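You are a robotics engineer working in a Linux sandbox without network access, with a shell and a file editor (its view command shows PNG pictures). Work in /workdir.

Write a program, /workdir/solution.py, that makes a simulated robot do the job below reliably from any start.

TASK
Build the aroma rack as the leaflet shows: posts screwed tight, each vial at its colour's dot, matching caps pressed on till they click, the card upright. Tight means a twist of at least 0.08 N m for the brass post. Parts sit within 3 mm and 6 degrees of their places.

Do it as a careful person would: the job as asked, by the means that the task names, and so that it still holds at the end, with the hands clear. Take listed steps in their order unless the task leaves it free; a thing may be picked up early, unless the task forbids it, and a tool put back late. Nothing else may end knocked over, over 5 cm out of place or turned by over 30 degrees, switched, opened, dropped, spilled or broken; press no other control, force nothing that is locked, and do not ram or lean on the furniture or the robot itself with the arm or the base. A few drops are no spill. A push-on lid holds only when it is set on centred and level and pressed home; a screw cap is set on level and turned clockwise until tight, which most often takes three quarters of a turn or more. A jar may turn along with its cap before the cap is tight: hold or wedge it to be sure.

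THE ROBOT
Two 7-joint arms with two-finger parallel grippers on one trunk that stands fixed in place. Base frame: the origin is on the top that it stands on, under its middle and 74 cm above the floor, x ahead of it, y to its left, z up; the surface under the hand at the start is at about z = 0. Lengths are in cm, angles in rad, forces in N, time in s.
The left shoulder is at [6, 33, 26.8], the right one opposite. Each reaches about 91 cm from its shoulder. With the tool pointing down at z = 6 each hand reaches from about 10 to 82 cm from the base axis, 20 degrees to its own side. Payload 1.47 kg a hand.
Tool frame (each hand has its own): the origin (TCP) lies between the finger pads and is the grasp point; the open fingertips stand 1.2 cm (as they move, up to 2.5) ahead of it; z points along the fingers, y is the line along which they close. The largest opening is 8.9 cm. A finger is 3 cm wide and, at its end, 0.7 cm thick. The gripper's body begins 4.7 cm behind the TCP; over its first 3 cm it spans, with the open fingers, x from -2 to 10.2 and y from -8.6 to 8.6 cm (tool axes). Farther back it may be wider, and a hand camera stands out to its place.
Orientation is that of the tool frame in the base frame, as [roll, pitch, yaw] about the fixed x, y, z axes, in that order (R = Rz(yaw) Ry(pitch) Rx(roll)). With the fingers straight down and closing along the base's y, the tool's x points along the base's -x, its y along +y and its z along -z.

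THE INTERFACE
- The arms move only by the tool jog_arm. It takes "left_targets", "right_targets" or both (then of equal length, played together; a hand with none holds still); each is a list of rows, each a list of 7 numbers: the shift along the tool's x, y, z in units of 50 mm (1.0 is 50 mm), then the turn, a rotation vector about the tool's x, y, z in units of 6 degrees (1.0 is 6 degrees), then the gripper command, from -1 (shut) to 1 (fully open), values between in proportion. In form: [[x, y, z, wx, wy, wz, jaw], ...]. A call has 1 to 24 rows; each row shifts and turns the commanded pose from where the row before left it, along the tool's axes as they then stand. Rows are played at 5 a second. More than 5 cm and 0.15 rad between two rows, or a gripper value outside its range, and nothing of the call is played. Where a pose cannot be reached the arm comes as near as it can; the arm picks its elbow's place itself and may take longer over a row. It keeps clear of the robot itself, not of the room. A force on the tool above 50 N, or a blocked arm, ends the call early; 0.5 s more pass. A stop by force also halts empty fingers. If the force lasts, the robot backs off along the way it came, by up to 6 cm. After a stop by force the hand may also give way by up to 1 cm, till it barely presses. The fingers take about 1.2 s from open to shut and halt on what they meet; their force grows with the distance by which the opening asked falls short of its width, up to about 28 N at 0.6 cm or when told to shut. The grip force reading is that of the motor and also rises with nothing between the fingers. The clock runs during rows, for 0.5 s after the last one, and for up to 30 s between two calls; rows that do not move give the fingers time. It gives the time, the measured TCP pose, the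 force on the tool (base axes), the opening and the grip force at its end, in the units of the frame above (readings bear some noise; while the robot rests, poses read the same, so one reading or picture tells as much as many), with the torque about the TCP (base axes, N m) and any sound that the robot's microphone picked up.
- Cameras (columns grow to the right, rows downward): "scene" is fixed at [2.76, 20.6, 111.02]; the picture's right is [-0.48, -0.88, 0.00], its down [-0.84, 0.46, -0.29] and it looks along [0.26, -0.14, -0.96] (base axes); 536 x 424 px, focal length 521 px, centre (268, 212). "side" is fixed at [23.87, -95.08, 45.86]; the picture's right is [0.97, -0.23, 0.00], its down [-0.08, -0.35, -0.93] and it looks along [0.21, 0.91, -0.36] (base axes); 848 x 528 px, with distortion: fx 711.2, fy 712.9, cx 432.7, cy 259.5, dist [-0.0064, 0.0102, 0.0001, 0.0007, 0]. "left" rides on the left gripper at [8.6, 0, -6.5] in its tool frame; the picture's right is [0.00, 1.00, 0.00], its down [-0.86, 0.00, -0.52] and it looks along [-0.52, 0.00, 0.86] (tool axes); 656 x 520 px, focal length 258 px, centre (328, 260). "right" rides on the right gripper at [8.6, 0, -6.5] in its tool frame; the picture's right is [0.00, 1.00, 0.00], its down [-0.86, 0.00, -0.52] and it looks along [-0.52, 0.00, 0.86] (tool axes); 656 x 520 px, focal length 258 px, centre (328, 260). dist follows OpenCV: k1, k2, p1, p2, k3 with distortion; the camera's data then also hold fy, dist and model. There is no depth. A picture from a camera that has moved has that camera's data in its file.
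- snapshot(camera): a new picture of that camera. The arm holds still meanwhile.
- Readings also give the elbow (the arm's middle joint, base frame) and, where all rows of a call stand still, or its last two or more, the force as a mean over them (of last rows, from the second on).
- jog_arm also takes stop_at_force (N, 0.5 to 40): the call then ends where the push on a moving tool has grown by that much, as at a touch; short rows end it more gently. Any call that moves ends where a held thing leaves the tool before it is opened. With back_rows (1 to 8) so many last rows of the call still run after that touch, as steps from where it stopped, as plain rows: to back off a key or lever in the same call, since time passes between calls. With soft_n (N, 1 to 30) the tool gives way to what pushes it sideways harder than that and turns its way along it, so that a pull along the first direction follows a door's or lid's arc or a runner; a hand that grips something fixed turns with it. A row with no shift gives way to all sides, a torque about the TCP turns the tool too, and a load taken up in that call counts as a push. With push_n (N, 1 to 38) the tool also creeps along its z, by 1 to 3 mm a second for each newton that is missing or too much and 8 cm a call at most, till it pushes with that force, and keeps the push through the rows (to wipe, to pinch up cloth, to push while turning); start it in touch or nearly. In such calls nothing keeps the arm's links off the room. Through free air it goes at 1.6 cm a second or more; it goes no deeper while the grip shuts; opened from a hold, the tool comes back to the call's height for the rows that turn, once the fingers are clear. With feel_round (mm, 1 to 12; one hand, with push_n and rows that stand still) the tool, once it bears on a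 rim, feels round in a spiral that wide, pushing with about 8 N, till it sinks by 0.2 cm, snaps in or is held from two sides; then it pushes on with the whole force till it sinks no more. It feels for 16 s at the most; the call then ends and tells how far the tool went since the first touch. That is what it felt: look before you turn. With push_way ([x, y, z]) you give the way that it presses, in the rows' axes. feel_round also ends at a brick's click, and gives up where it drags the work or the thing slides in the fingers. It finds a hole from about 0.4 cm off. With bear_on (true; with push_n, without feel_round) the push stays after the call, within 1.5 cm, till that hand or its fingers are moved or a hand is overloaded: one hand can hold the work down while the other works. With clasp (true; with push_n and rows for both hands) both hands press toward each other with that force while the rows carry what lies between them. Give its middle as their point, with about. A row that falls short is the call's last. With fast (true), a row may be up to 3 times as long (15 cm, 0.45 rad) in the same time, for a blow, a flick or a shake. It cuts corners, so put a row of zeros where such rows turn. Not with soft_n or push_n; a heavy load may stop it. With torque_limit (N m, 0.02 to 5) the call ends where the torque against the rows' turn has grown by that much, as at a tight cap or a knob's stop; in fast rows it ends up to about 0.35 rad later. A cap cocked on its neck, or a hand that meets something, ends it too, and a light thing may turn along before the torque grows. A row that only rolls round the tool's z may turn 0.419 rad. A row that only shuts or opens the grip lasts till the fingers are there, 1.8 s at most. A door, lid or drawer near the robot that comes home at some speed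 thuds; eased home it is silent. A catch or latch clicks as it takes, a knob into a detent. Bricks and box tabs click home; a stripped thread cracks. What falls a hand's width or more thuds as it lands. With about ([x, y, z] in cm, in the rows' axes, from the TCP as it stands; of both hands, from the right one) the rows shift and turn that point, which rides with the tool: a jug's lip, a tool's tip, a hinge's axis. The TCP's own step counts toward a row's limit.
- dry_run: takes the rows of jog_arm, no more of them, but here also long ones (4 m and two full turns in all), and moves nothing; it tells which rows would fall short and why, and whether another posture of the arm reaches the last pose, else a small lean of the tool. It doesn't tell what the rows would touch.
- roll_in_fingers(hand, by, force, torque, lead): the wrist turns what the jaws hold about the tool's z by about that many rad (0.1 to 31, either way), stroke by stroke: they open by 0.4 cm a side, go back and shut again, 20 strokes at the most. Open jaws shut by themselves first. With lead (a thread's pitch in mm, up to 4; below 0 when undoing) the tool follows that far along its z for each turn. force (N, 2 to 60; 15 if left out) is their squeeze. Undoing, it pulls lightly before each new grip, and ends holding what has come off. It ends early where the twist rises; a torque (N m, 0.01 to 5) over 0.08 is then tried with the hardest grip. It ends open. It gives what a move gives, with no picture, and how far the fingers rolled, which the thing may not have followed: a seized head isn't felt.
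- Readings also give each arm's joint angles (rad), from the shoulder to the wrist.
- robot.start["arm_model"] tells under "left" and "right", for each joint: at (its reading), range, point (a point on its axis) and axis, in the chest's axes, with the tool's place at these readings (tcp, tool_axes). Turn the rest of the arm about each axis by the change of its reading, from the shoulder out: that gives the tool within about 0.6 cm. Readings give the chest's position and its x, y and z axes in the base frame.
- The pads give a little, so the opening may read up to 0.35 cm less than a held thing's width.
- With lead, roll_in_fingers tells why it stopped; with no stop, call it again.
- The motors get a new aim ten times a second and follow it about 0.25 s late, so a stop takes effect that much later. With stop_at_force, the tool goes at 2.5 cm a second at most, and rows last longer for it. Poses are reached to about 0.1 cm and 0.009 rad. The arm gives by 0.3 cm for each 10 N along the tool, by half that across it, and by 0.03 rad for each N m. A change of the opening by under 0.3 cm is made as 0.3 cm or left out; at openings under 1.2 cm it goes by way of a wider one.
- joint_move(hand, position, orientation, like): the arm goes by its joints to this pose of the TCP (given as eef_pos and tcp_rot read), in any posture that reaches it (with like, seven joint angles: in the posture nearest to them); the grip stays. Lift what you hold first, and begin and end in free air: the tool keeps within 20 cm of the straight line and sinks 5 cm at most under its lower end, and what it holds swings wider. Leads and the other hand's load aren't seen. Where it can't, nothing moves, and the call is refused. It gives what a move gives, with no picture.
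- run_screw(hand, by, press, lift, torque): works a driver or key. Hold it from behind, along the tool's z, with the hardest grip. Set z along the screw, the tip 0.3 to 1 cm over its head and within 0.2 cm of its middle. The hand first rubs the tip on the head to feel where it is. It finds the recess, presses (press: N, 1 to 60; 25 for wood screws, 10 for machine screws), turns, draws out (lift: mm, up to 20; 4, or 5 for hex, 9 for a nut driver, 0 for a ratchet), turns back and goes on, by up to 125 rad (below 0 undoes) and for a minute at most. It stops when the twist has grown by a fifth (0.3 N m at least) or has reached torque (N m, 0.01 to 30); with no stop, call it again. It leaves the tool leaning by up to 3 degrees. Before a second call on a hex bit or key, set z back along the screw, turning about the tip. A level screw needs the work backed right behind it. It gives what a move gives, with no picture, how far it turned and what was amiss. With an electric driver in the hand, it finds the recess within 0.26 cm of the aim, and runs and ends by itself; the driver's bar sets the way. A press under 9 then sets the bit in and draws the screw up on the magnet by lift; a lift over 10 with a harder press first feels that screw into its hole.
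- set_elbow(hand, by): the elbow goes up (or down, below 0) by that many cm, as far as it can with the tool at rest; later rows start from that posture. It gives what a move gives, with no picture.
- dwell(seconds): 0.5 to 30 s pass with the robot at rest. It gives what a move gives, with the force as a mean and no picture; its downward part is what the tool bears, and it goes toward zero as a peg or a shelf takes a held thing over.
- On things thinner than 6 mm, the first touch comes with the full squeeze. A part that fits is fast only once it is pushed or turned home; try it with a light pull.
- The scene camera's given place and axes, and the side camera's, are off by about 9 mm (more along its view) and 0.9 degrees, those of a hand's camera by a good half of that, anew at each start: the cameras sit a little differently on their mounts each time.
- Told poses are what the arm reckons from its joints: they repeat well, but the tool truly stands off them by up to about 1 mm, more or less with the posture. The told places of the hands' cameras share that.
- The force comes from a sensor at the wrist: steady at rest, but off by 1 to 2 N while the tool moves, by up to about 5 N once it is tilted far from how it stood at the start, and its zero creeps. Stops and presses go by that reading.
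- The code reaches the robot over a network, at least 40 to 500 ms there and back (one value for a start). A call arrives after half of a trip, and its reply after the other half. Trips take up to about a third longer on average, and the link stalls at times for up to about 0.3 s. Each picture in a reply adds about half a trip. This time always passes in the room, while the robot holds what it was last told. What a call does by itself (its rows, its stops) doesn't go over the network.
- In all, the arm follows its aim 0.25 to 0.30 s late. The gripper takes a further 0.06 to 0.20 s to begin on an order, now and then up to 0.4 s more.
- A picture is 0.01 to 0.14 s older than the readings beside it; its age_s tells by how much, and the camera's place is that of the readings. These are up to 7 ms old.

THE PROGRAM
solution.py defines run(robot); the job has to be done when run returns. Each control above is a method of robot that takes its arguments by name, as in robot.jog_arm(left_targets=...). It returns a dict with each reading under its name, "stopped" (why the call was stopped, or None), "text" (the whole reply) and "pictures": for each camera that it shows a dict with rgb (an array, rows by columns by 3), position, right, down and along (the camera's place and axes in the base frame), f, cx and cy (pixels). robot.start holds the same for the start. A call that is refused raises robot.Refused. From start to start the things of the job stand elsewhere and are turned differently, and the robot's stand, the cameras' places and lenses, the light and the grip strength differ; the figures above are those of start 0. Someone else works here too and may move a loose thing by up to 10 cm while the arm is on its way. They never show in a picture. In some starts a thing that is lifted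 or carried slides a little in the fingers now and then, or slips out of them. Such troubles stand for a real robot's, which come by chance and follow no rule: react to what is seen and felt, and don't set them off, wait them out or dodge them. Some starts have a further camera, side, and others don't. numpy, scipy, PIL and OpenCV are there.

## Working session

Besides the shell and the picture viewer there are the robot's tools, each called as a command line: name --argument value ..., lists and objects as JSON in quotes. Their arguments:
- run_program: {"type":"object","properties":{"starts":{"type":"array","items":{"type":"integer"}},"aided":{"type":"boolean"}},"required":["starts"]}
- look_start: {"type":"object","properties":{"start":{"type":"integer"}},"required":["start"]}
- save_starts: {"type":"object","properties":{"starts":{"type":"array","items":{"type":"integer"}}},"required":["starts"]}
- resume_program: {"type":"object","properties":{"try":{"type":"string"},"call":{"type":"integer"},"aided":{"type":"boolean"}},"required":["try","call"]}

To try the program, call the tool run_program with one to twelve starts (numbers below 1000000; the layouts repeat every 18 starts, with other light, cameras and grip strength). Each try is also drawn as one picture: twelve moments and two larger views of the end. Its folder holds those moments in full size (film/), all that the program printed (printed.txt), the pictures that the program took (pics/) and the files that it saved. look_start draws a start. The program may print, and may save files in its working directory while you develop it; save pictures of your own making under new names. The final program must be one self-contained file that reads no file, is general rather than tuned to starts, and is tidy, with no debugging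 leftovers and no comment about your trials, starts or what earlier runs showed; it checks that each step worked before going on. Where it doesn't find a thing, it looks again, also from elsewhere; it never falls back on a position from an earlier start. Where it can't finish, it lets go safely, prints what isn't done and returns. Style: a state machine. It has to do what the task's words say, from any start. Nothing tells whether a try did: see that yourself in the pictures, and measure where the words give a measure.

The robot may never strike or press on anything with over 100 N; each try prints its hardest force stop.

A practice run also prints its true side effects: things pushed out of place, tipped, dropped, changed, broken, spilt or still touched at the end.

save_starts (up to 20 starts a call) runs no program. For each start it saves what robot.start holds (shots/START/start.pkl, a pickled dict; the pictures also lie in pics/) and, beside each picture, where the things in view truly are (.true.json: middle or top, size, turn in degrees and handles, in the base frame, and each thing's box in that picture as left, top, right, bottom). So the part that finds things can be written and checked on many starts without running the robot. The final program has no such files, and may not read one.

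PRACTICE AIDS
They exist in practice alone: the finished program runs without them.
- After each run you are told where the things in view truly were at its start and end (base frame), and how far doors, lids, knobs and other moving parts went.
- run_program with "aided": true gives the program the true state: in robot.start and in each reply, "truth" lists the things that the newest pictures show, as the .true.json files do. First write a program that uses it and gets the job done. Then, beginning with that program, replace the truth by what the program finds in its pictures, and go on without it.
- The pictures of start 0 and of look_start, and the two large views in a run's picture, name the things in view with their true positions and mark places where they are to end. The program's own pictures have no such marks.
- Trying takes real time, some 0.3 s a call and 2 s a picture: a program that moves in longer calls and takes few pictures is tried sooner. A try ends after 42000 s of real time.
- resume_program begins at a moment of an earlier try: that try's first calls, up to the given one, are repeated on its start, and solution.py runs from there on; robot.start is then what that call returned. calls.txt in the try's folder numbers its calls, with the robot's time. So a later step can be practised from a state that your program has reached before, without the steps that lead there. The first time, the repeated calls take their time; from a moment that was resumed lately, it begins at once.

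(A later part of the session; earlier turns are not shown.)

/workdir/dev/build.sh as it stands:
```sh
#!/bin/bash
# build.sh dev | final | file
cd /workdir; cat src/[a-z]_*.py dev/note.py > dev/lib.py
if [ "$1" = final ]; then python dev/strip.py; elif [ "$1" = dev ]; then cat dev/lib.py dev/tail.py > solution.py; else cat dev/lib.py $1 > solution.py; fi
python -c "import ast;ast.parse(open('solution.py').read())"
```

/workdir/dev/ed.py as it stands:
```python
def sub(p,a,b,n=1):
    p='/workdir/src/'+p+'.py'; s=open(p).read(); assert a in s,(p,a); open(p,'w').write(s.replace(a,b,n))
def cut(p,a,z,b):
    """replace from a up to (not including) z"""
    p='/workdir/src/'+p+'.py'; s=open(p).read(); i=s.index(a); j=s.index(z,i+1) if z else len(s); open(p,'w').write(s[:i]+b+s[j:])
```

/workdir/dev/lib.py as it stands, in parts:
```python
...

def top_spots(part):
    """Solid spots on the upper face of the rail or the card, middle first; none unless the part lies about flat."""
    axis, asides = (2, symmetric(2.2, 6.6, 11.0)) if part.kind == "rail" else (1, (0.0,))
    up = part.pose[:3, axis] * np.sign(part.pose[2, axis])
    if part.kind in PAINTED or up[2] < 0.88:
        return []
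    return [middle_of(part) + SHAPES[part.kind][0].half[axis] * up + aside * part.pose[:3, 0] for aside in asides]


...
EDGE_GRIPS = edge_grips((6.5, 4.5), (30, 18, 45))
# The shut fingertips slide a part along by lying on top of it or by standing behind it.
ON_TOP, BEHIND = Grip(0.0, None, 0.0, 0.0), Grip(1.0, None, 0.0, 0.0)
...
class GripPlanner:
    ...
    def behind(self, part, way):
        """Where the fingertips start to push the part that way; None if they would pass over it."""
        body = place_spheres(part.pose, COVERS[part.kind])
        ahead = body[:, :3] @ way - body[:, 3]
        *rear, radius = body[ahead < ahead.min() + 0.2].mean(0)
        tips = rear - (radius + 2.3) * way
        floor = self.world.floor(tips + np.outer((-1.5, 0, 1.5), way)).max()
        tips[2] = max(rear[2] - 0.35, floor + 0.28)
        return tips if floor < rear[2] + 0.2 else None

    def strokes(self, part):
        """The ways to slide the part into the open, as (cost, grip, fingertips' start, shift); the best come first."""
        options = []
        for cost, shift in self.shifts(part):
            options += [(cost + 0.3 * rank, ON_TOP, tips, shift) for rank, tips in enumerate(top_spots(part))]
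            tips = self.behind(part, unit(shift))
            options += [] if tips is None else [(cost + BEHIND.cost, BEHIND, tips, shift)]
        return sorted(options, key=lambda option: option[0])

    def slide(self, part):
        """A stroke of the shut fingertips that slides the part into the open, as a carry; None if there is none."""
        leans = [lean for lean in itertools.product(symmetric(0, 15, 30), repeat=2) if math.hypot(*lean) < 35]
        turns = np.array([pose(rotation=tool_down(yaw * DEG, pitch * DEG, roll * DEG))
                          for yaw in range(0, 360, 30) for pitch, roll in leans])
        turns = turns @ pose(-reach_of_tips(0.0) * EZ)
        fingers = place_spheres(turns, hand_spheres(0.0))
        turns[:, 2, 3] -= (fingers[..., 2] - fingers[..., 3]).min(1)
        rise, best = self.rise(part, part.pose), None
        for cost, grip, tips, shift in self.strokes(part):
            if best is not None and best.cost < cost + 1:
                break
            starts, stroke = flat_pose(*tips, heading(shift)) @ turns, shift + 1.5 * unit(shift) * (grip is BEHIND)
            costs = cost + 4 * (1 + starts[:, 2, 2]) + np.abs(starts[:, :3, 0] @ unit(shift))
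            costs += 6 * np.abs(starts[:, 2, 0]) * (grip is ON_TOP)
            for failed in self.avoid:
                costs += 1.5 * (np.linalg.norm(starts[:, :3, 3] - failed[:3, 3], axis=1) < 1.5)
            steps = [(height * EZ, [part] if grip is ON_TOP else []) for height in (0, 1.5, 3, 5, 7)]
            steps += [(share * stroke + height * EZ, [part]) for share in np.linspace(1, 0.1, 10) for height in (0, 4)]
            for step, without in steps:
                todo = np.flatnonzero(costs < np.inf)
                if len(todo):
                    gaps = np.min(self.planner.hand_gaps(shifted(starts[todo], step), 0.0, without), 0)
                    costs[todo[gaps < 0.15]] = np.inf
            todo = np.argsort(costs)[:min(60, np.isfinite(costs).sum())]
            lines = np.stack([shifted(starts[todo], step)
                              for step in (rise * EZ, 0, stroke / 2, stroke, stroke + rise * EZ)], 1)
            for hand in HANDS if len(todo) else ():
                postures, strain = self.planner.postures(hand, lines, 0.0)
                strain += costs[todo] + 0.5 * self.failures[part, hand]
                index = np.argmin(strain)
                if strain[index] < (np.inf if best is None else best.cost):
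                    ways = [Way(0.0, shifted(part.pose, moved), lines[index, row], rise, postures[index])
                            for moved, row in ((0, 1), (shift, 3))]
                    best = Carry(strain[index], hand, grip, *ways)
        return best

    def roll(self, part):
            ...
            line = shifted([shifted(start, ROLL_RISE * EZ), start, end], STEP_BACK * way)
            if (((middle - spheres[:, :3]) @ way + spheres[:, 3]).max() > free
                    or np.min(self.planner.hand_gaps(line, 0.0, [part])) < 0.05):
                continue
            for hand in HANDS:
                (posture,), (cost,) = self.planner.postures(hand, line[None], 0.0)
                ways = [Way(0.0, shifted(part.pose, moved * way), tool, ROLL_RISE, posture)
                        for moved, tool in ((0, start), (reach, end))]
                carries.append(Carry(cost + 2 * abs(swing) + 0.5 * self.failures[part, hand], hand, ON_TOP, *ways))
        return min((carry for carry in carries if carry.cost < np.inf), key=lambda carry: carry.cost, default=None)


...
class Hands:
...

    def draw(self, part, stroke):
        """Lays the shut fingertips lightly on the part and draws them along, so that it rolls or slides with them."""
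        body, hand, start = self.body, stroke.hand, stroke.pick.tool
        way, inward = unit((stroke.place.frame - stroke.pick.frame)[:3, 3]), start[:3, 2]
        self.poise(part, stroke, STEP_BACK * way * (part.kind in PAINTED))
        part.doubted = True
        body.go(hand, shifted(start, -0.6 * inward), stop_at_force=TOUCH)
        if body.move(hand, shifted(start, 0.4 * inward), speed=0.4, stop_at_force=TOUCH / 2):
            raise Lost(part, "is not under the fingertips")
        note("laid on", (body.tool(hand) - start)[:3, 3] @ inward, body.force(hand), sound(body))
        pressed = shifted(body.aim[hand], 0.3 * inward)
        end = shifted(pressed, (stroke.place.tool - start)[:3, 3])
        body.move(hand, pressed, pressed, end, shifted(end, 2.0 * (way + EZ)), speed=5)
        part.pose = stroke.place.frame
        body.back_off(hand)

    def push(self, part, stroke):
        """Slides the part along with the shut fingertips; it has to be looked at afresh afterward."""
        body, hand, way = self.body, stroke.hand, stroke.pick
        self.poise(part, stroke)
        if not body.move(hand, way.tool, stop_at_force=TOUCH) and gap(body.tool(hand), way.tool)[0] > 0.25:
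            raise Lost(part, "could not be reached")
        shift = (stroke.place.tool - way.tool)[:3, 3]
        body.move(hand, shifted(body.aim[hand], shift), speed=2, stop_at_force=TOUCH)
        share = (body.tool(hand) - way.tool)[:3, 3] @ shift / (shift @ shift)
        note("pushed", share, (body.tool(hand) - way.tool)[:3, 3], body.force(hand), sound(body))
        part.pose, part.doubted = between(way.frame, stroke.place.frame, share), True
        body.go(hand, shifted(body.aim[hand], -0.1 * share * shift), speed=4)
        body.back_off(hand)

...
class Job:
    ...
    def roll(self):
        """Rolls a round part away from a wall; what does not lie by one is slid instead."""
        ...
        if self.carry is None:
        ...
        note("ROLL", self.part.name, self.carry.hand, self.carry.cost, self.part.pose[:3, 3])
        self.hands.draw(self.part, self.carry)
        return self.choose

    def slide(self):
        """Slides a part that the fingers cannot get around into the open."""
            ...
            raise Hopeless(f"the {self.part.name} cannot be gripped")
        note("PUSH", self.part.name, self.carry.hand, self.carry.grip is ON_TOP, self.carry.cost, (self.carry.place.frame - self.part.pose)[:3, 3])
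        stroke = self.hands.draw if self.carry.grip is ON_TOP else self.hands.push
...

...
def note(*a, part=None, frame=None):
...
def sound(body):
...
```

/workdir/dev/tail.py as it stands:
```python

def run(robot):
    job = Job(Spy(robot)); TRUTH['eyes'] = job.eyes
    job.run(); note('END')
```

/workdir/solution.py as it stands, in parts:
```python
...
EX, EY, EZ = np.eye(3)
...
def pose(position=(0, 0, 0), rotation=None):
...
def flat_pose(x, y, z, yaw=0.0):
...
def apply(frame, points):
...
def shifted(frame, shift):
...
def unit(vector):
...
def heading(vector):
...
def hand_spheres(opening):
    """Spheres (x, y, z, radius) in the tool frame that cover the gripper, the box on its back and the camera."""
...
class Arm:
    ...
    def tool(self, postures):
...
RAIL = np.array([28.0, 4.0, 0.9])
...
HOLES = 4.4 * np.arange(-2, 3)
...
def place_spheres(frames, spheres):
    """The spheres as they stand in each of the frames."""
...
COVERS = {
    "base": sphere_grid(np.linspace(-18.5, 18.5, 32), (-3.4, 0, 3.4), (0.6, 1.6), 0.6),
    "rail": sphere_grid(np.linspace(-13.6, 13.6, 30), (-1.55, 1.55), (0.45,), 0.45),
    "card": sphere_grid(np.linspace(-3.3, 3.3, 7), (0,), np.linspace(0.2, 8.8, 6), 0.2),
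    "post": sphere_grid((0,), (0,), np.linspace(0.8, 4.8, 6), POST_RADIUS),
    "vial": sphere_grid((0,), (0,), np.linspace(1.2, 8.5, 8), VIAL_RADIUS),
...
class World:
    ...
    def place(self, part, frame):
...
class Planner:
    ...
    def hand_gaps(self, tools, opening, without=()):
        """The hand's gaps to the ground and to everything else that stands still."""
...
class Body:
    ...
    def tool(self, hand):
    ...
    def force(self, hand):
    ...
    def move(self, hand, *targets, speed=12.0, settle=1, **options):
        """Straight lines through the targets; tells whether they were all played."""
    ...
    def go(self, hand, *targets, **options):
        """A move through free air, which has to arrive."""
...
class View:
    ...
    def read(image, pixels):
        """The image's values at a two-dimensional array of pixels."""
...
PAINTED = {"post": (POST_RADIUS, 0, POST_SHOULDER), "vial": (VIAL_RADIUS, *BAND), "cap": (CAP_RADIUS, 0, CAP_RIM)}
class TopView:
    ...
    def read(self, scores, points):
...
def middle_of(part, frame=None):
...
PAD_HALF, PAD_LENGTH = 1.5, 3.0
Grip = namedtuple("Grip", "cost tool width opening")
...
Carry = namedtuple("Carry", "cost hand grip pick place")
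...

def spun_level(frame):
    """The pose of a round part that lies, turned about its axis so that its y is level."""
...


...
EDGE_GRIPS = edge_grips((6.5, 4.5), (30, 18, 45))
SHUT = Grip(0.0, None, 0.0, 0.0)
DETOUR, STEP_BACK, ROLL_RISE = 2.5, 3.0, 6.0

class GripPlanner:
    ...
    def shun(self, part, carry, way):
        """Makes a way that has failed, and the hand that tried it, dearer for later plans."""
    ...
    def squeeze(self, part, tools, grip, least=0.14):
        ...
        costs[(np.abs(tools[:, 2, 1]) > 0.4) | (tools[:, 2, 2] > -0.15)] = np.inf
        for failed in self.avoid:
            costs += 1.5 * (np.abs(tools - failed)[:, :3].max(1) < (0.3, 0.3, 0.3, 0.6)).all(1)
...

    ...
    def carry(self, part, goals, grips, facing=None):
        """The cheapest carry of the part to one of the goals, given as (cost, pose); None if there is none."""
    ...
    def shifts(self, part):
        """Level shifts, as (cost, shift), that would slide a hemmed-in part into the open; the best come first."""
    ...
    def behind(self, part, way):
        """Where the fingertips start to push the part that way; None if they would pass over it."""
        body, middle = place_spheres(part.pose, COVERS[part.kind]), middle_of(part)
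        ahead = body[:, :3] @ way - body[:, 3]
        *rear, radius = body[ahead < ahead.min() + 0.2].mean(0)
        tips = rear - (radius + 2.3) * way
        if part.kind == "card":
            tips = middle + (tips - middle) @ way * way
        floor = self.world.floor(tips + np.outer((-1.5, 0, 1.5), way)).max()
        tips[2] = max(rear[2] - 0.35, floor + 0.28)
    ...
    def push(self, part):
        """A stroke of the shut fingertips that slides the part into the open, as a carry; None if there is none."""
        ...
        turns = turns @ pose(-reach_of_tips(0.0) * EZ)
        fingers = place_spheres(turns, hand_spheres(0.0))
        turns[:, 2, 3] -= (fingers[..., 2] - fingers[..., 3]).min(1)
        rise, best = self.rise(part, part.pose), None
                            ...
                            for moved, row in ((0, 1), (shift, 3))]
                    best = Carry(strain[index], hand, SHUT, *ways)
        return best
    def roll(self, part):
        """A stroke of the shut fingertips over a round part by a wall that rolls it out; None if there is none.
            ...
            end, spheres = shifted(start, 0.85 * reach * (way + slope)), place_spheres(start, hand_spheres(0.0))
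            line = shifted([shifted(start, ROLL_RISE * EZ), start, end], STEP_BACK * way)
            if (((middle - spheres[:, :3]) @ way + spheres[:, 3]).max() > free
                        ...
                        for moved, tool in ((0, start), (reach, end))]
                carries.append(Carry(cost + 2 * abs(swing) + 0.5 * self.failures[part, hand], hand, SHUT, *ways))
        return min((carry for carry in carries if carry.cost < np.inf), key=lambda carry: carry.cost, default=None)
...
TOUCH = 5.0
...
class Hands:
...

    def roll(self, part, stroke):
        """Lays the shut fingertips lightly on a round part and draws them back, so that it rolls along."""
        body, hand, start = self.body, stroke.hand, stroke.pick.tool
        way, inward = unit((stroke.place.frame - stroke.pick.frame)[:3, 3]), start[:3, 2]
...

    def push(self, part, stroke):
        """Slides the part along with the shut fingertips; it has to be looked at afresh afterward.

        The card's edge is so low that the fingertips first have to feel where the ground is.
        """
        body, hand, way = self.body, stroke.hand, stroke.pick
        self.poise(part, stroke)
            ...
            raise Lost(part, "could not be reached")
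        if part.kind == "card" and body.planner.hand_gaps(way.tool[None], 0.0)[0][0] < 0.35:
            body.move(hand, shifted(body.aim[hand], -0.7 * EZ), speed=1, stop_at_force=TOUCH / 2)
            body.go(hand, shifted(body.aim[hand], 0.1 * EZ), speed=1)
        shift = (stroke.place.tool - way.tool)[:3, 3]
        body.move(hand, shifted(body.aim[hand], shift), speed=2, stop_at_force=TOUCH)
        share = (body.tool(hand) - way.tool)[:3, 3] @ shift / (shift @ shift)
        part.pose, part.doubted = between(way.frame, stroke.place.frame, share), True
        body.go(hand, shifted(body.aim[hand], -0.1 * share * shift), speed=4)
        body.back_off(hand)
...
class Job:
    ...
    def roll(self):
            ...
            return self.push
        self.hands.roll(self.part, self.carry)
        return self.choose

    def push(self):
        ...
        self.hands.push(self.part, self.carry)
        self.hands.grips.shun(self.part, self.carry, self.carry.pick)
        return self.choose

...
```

```bash
cd /workdir/dev; python - <<'E'
from ed import *
cut('i_grip','def top_spots(part):','def spun_level','''def hooks(part):
    """The points in the holes of a rail that lies about flat, middle first, for a fingertip's corner to hook in."""
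    if part.kind != "rail" or abs(part.pose[2, 2]) < 0.88:
        return []
    return [apply(part.pose, (x, 0, RAIL[2] / 2)) for x in sorted(HOLES, key=abs)]


''')
cut('i_grip','# The shut fingertips slide a part along by lying','DETOUR, STEP_BACK','SHUT = Grip(0.0, None, 0.0, 0.0)\n')
sub('i_grip','''        body = place_spheres(part.pose, COVERS[part.kind])
        ahead''','''        body, middle = place_spheres(part.pose, COVERS[part.kind]), middle_of(part)
        ahead''')
sub('i_grip','''        tips = rear - (radius + 2.3) * way
''','''        tips = rear - (radius + 2.3) * way
        if part.kind == "card":
            tips = middle + (tips - middle) @ way * way
''')
cut('i_grip','    def strokes(self, part):','    def slide','''    def strokes(self, part):
        """The ways to slide the part into the open, best first, as (cost, hooked in, fingertips' start, shift)."""
        options = []
        for cost, shift in self.shifts(part):
            options += [(cost + 0.3 * rank, True, tips, shift) for rank, tips in enumerate(hooks(part))]
            tips = self.behind(part, unit(shift))
            options += [] if tips is None else [(cost + 1.5, False, tips, shift)]
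        return sorted(options, key=lambda option: option[0])

''')
sub('i_grip','''        fingers = place_spheres(turns, hand_spheres(0.0))
        turns[:, 2, 3]''','''        corners = np.array([tool @ pose(np.sign(tool[2, 0]) * PAD_HALF * EX) for tool in turns if abs(tool[2, 0]) > 0.4])
        fingers = place_spheres(turns, hand_spheres(0.0))
        turns[:, 2, 3]''')
sub('i_grip','for cost, grip, tips, shift in self.strokes(part):','for cost, hooked, tips, shift in self.strokes(part):')
cut('i_grip','            starts, stroke = flat_pose(*tips, heading(shift)) @ turns','            for failed in self.avoid','''            starts = flat_pose(*tips, heading(shift)) @ (corners if hooked else turns)
            stroke = shift + (0.5 if hooked else 1.5) * unit(shift)
            costs = cost + 4 * (1 + starts[:, 2, 2]) + (1 + 2 * hooked) * np.abs(starts[:, :3, 0] @ unit(shift))
''')
sub('i_grip','[part] if grip is ON_TOP else []','[part] if hooked else []')
sub('i_grip','best = Carry(strain[index], hand, grip, *ways)','best = Carry(strain[index], hand, SHUT, *ways)')
sub('i_grip','hand, ON_TOP, *ways))','hand, SHUT, *ways))')
cut('j_hands','    def draw(self, part, stroke):','        body, hand, start = self.body','''    def roll(self, part, stroke):
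        """Lays the shut fingertips lightly on a round part and draws them back, so that it rolls along."""
''')
sub('j_hands','STEP_BACK * way * (part.kind in PAINTED))','STEP_BACK * way)')
sub('j_hands','''it has to be looked at afresh afterward."""
''','''it has to be looked at afresh afterward.

        The card's edge is so low that the fingertips first have to feel where the ground is.
        """
''')
sub('j_hands','''        shift = (stroke.place.tool - way.tool)[:3, 3]
''','''        if part.kind == "card" and body.planner.hand_gaps(way.tool[None], 0.0)[0][0] < 0.35:
            body.move(hand, shifted(body.aim[hand], -0.7 * EZ), speed=1, stop_at_force=TOUCH / 2)
            note("ground", (body.tool(hand) - way.tool)[:3, 3], body.force(hand), sound(body))
            body.go(hand, shifted(body.aim[hand], 0.1 * EZ), speed=1)
        shift = (stroke.place.tool - way.tool)[:3, 3]
''')
sub('j_hands','    def push(self, part, stroke):','    def slide(self, part, stroke):')
sub('j_hands','-0.1 * share * shift), speed=4)','-0.5 * unit(shift)), speed=4)')
sub('z_job','self.hands.draw(self.part, self.carry)\n        return self.choose','self.hands.roll(self.part, self.carry)\n        return self.choose')
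cut('z_job','        note("PUSH"','        self.hands.grips.shun(self.part, self.carry, self.carry.pick)\n        return self.choose','''        note("PUSH", self.part.name, self.carry.hand, self.carry.pick.tool[:3, 2], self.carry.cost, (self.carry.place.frame - self.part.pose)[:3, 3])
        self.hands.slide(self.part, self.carry)
''')
E
cd ..; grep -n -E "ON_TOP|BEHIND|\.draw|\.push" src/*.py dev/p1[689].py; sed -i 's/^SEED, TRIALS.*/SEED, TRIALS = 1, 9/' dev/p19.py; dev/build.sh dev/p19.py; python -c "import ast;ast.parse(open('solution.py').read())"; awk 'length>120' src/*.py | grep -v note
```

```text
        corners = np.array([tool @ pose(np.sign(tool[2, 0]) * PAD_HALF * EX) for tool in turns if abs(tool[2, 0]) > 0.4])
```

```bash
cd /workdir/dev; python - <<'E'
from ed import *
sub('i_grip','''        corners = np.array([tool @ pose(np.sign(tool[2, 0]) * PAD_HALF * EX) for tool in turns if abs(tool[2, 0]) > 0.4])
''','''        corners = np.array([tool @ pose(np.sign(tool[2, 0]) * PAD_HALF * EX)
                            for tool in turns if abs(tool[2, 0]) > 0.4])
''')
E
cd ..; dev/build.sh dev/p19.py
```

```text
(no output)
```

resume_program --try "064_start516" --call 578 --aided true

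```text
start 516: the program ran to its end; ended at 2674 s after 792 calls; force stops 0; side effects: aroma rail was dropped, not set down; picture: runs/066_start516/film.png
truly, at the start (base frame, cm): aroma rack base middle [19.5, -6.9, 2.6], turned -90.0 degrees; holed rail middle [38.2, -13.7, 1.4], turned 110.0 degrees; cherry vial middle [27.3, 18.1, 5.8], turned -90.0 degrees; lemon vial middle [24.3, 25.1, 5.8], turned -90.0 degrees; mint vial middle [34.3, 18.2, 5.8], turned -90.0 degrees; violet vial middle [17.3, 25.1, 5.8], turned -90.0 degrees; pepper vial middle [31.3, 25.1, 5.8], turned -90.0 degrees; key card middle [39.4, -34.8, 5.4], turned -90.0 degrees; brass post middle [9.8, 13.9, 0.8], turned 61.0 degrees; brass post middle [19.2, -35.0, 1.7], turned -34.0 degrees; red vial cap middle [24.8, -41.5, 1.8], turned -176.0 degrees; yellow vial cap middle [27.1, -23.0, 1.8], turned -81.0 degrees; green vial cap middle [34.7, -40.1, 1.8], turned -2.0 degrees; purple vial cap middle [34.8, -34.5, 1.8], turned 9.0 degrees; black vial cap middle [17.4, -38.9, 1.8], turned -90.0 degrees; beige work board middle [29.8, -6.9, 1.6], turned -90.0 degrees
truly, at the end (base frame, cm): aroma rack base middle [19.4, -6.8, 2.6], turned -90.0 degrees; holed rail middle [19.7, -2.8, 7.8], turned 90.0 degrees; cherry vial middle [27.3, 18.1, 5.8], turned -90.0 degrees; lemon vial middle [24.3, 25.1, 5.8], turned -90.0 degrees; mint vial middle [34.3, 18.2, 5.8], turned -90.0 degrees; violet vial middle [17.3, 25.1, 5.8], turned -90.0 degrees; pepper vial middle [31.3, 25.1, 5.8], turned -90.0 degrees; key card middle [39.4, -34.8, 5.4], turned -90.0 degrees; brass post middle [19.7, -15.4, 5.9], turned 144.0 degrees; brass post middle [19.8, 9.8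, 5.9], turned 142.0 degrees; red vial cap middle [24.8, -41.5, 1.8], turned -176.0 degrees; yellow vial cap middle [27.1, -23.0, 1.8], turned -81.0 degrees; green vial cap middle [34.7, -40.1, 1.8], turned -2.0 degrees; purple vial cap middle [34.8, -34.5, 1.8], turned 9.0 degrees; black vial cap middle [17.4, -38.9, 1.8], turned -90.0 degrees; beige work board middle [29.8, -6.9, 1.6], turned -90.0 degrees
```

```bash
cd /workdir; cp data/final_060.py solution.py; grep -E "PUSH|DROP|TROUBLE|pushed|END|PLAN|HARNESS" runs/066_start516/log.txt | cut -c1-230
```

```text
[81 1354s p24] PUSH rail left [ 0.02  0.5  -0.87] -2.45 [ 4.   -0.13  0.  ] 
[89 1393s p25] pushed 1.02 [ 4.58 -0.13  0.02] [ 0.1 -0.8 -1. ] left joints allow a turn about the tool's z of: [3.142, -4.014] 
[97 1405s p27] PLAN rail seat right 0.55 0.00 0.27 10.63 
[123 1452s p35] END 
[139 1477s p39] DROP -0.16 [16.89 -2.95 13.86] [([7.6, -2.5, 0.5], 73.0, 0, [0.0, 0.9])] 
[139 1477s p39] TROUBLE put_back the rail has slipped out of the fingers 
[151 1496s p43] PUSH rail left [-0.48  0.15 -0.87] 1.62 [-1.2  -3.82  0.  ] 
[160 1520s p44] pushed 1.00 [-1.35 -4.3   0.05] [ 0.3 -0.4 -0.9] left joints allow a turn about the tool's z of: [1.745, -1.222] 
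[169 1536s p46] PLAN rail seat left 3.30 1.50 0.36 11.53 
[192 1577s p54] END True 
[211 1609s p58] DROP 0.10 [21.54 -4.2  13.2 ] [([28.5, -4.8, 1.4], 76.0, 180, [0.9, 1.8])] 
[211 1609s p58] TROUBLE put_back the rail has slipped out of the fingers 
[223 1627s p62] PLAN rail seat left 0.55 0.00 0.27 10.62 
[250 1680s p70] END True 
[269 1713s p74] DROP 0.31 [25.32 -3.5  13.75] [([26.1, -2.0, 1.4], -92.0, 180, [0.9, 1.8])] 
[269 1713s p74] TROUBLE put_back the rail has slipped out of the fingers 
[282 1732s p78] PUSH rail left [ 0.01  0.5  -0.87] -2.68 [ 4.   -0.11  0.  ] 
[290 1754s p79] pushed 1.02 [ 4.57 -0.08  0.03] [-0.2 -0.8 -1.5] left joints allow a turn about the tool's z of: [3.142, -4.014] 
[298 1766s p81] PLAN rail seat left 1.05 0.00 0.27 10.62 
[321 1808s p89] END True 
[340 1841s p93] DROP 0.03 [20.43 -2.84 13.5 ] [([19.6, -2.9, 8.5], -89.0, 176, [7.2, 9.8])] 
[340 1841s p93] TROUBLE put_back the rail has slipped out of the fingers 
[352 1859s p97] PLAN rail seat left 0.83 0.00 0.55 6.00 
[379 1908s p105] END True 
[399 1945s p109] DROP 0.29 [24.99 -1.57 12.38] [([25.0, -1.4, 3.1], -113.0, 166, [0.9, 5.4])] 
[399 1945s p109] TROUBLE put_back the rail has slipped out of the fingers 
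[411 1964s p113] PLAN rail seat left 2.30 0.30 1.72 8.78 
[437 2016s p121] END True 
[457 2050s p125] DROP -0.12 [17.44 -3.98 13.01] [([13.1, -5.1, 1.1], 91.0, 161, [0.0, 2.3])] 
[457 2050s p125] TROUBLE put_back the rail has slipped out of the fingers 
[469 2069s p129] PUSH rail left [-0.27  0.48 -0.84] 0.99 [-3.43 -2.05  0.  ] 
[478 2095s p130] pushed 1.01 [-3.9  -2.36  0.08] [ 0.1 -0.4 -1.5] left joints allow a turn about the tool's z of: [3.665, -3.491] 
[487 2111s p132] PUSH rail right [-0.26 -0.48 -0.84] 1.30 [-4.   -0.03  0.  ] 
[496 2138s p133] pushed 1.01 [-4.57 -0.07 -0.08] [0.1 0.8 1.1] right joints allow a turn about the tool's z of: [3.316, -2.618] 
[505 2153s p135] PUSH rail left [ 0.47  0.29 -0.84] 2.14 [-4. -0.  0.] 
[515 2184s p136] pushed 1.00 [-4.49  0.05 -0.  ] [ 0.1 -0.2 -1.3] left joints allow a turn about the tool's z of: [1.745, -2.443] 
[525 2202s p138] PLAN rail seat left 4.65 1.50 1.21 11.00 
[549 2245s p146] END True 
[568 2278s p150] DROP 0.09 [21.32 -2.21 13.96] [([28.9, -2.2, 1.4], 90.0, 180, [0.9, 1.8])] 
[568 2278s p150] TROUBLE put_back the rail has slipped out of the fingers 
[580 2297s p154] PLAN rail seat left 0.55 0.00 0.27 10.64 
[607 2347s p162] END True 
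[626 2379s p166] DROP 0.11 [21.75 -2.97 13.77] [([26.2, -1.8, 1.4], 90.0, 180, [0.9, 1.8])] 
[626 2379s p166] TROUBLE put_back the rail has slipped out of the fingers 
[638 2398s p170] PUSH rail left [ 0.    0.5  -0.87] -2.68 [ 4.   -0.03  0.  ] 
[646 2420s p171] pushed 1.03 [4.63 0.01 0.05] [ 0.2 -0.5 -1.3] left joints allow a turn about the tool's z of: [3.142, -4.014] 
[654 2432s p173] PLAN rail seat left 1.05 0.00 0.27 10.62 
[665 2454s p176] TROUBLE take the left hand was stopped: stopped in row 7 (left hand): the held thing left the tool; the commanded pose is now the measured one 
[665 2454s p176] TROUBLE put_back the rail has slipped out of the fingers 
[671 2462s p178] PLAN rail seat right 1.35 0.30 0.27 10.64 
[696 2509s p186] END True 
[712 2534s p190] DROP 0.01 [19.86 -2.73 13.84] [([9.9, -3.4, 0.9], 100.0, 174, [0.0, 1.8])] 
[712 2534s p190] TROUBLE put_back the rail has slipped out of the fingers 
[724 2553s p194] PUSH rail left [-0.36  0.41 -0.84] 2.31 [-1.4  -3.75  0.  ] 
[733 2580s p195] pushed 1.01 [-1.55 -4.26  0.01] [-0.2 -0.2 -1.3] left joints allow a turn about the tool's z of: [1.571, -5.76] 
[742 2595s p197] PUSH rail left [-0.35  0.42 -0.84] 3.38 [-1.47 -3.72  0.  ] 
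[748 2615s p198] pushed 0.57 [-0.95 -2.37  0.08] [-0.1 -0.5 -1.2] left joints allow a turn about the tool's z of: [1.571, -5.76] 
[757 2631s p200] PLAN rail seat left 3.11 0.90 0.49 11.54 
[781 2673s p208] END True 
```

```bash
cd /workdir; dev/build.sh dev >/dev/null; dev/build.sh final; python dev/unused.py; awk 'length>120' solution.py; grep -n -E "note\(|sound\(|truth|open\(" solution.py; wc -l solution.py; cp solution.py data/final_067.py; rm -rf data/src_067; cp -r src data/src_067
```

```text
2885 solution.py
```

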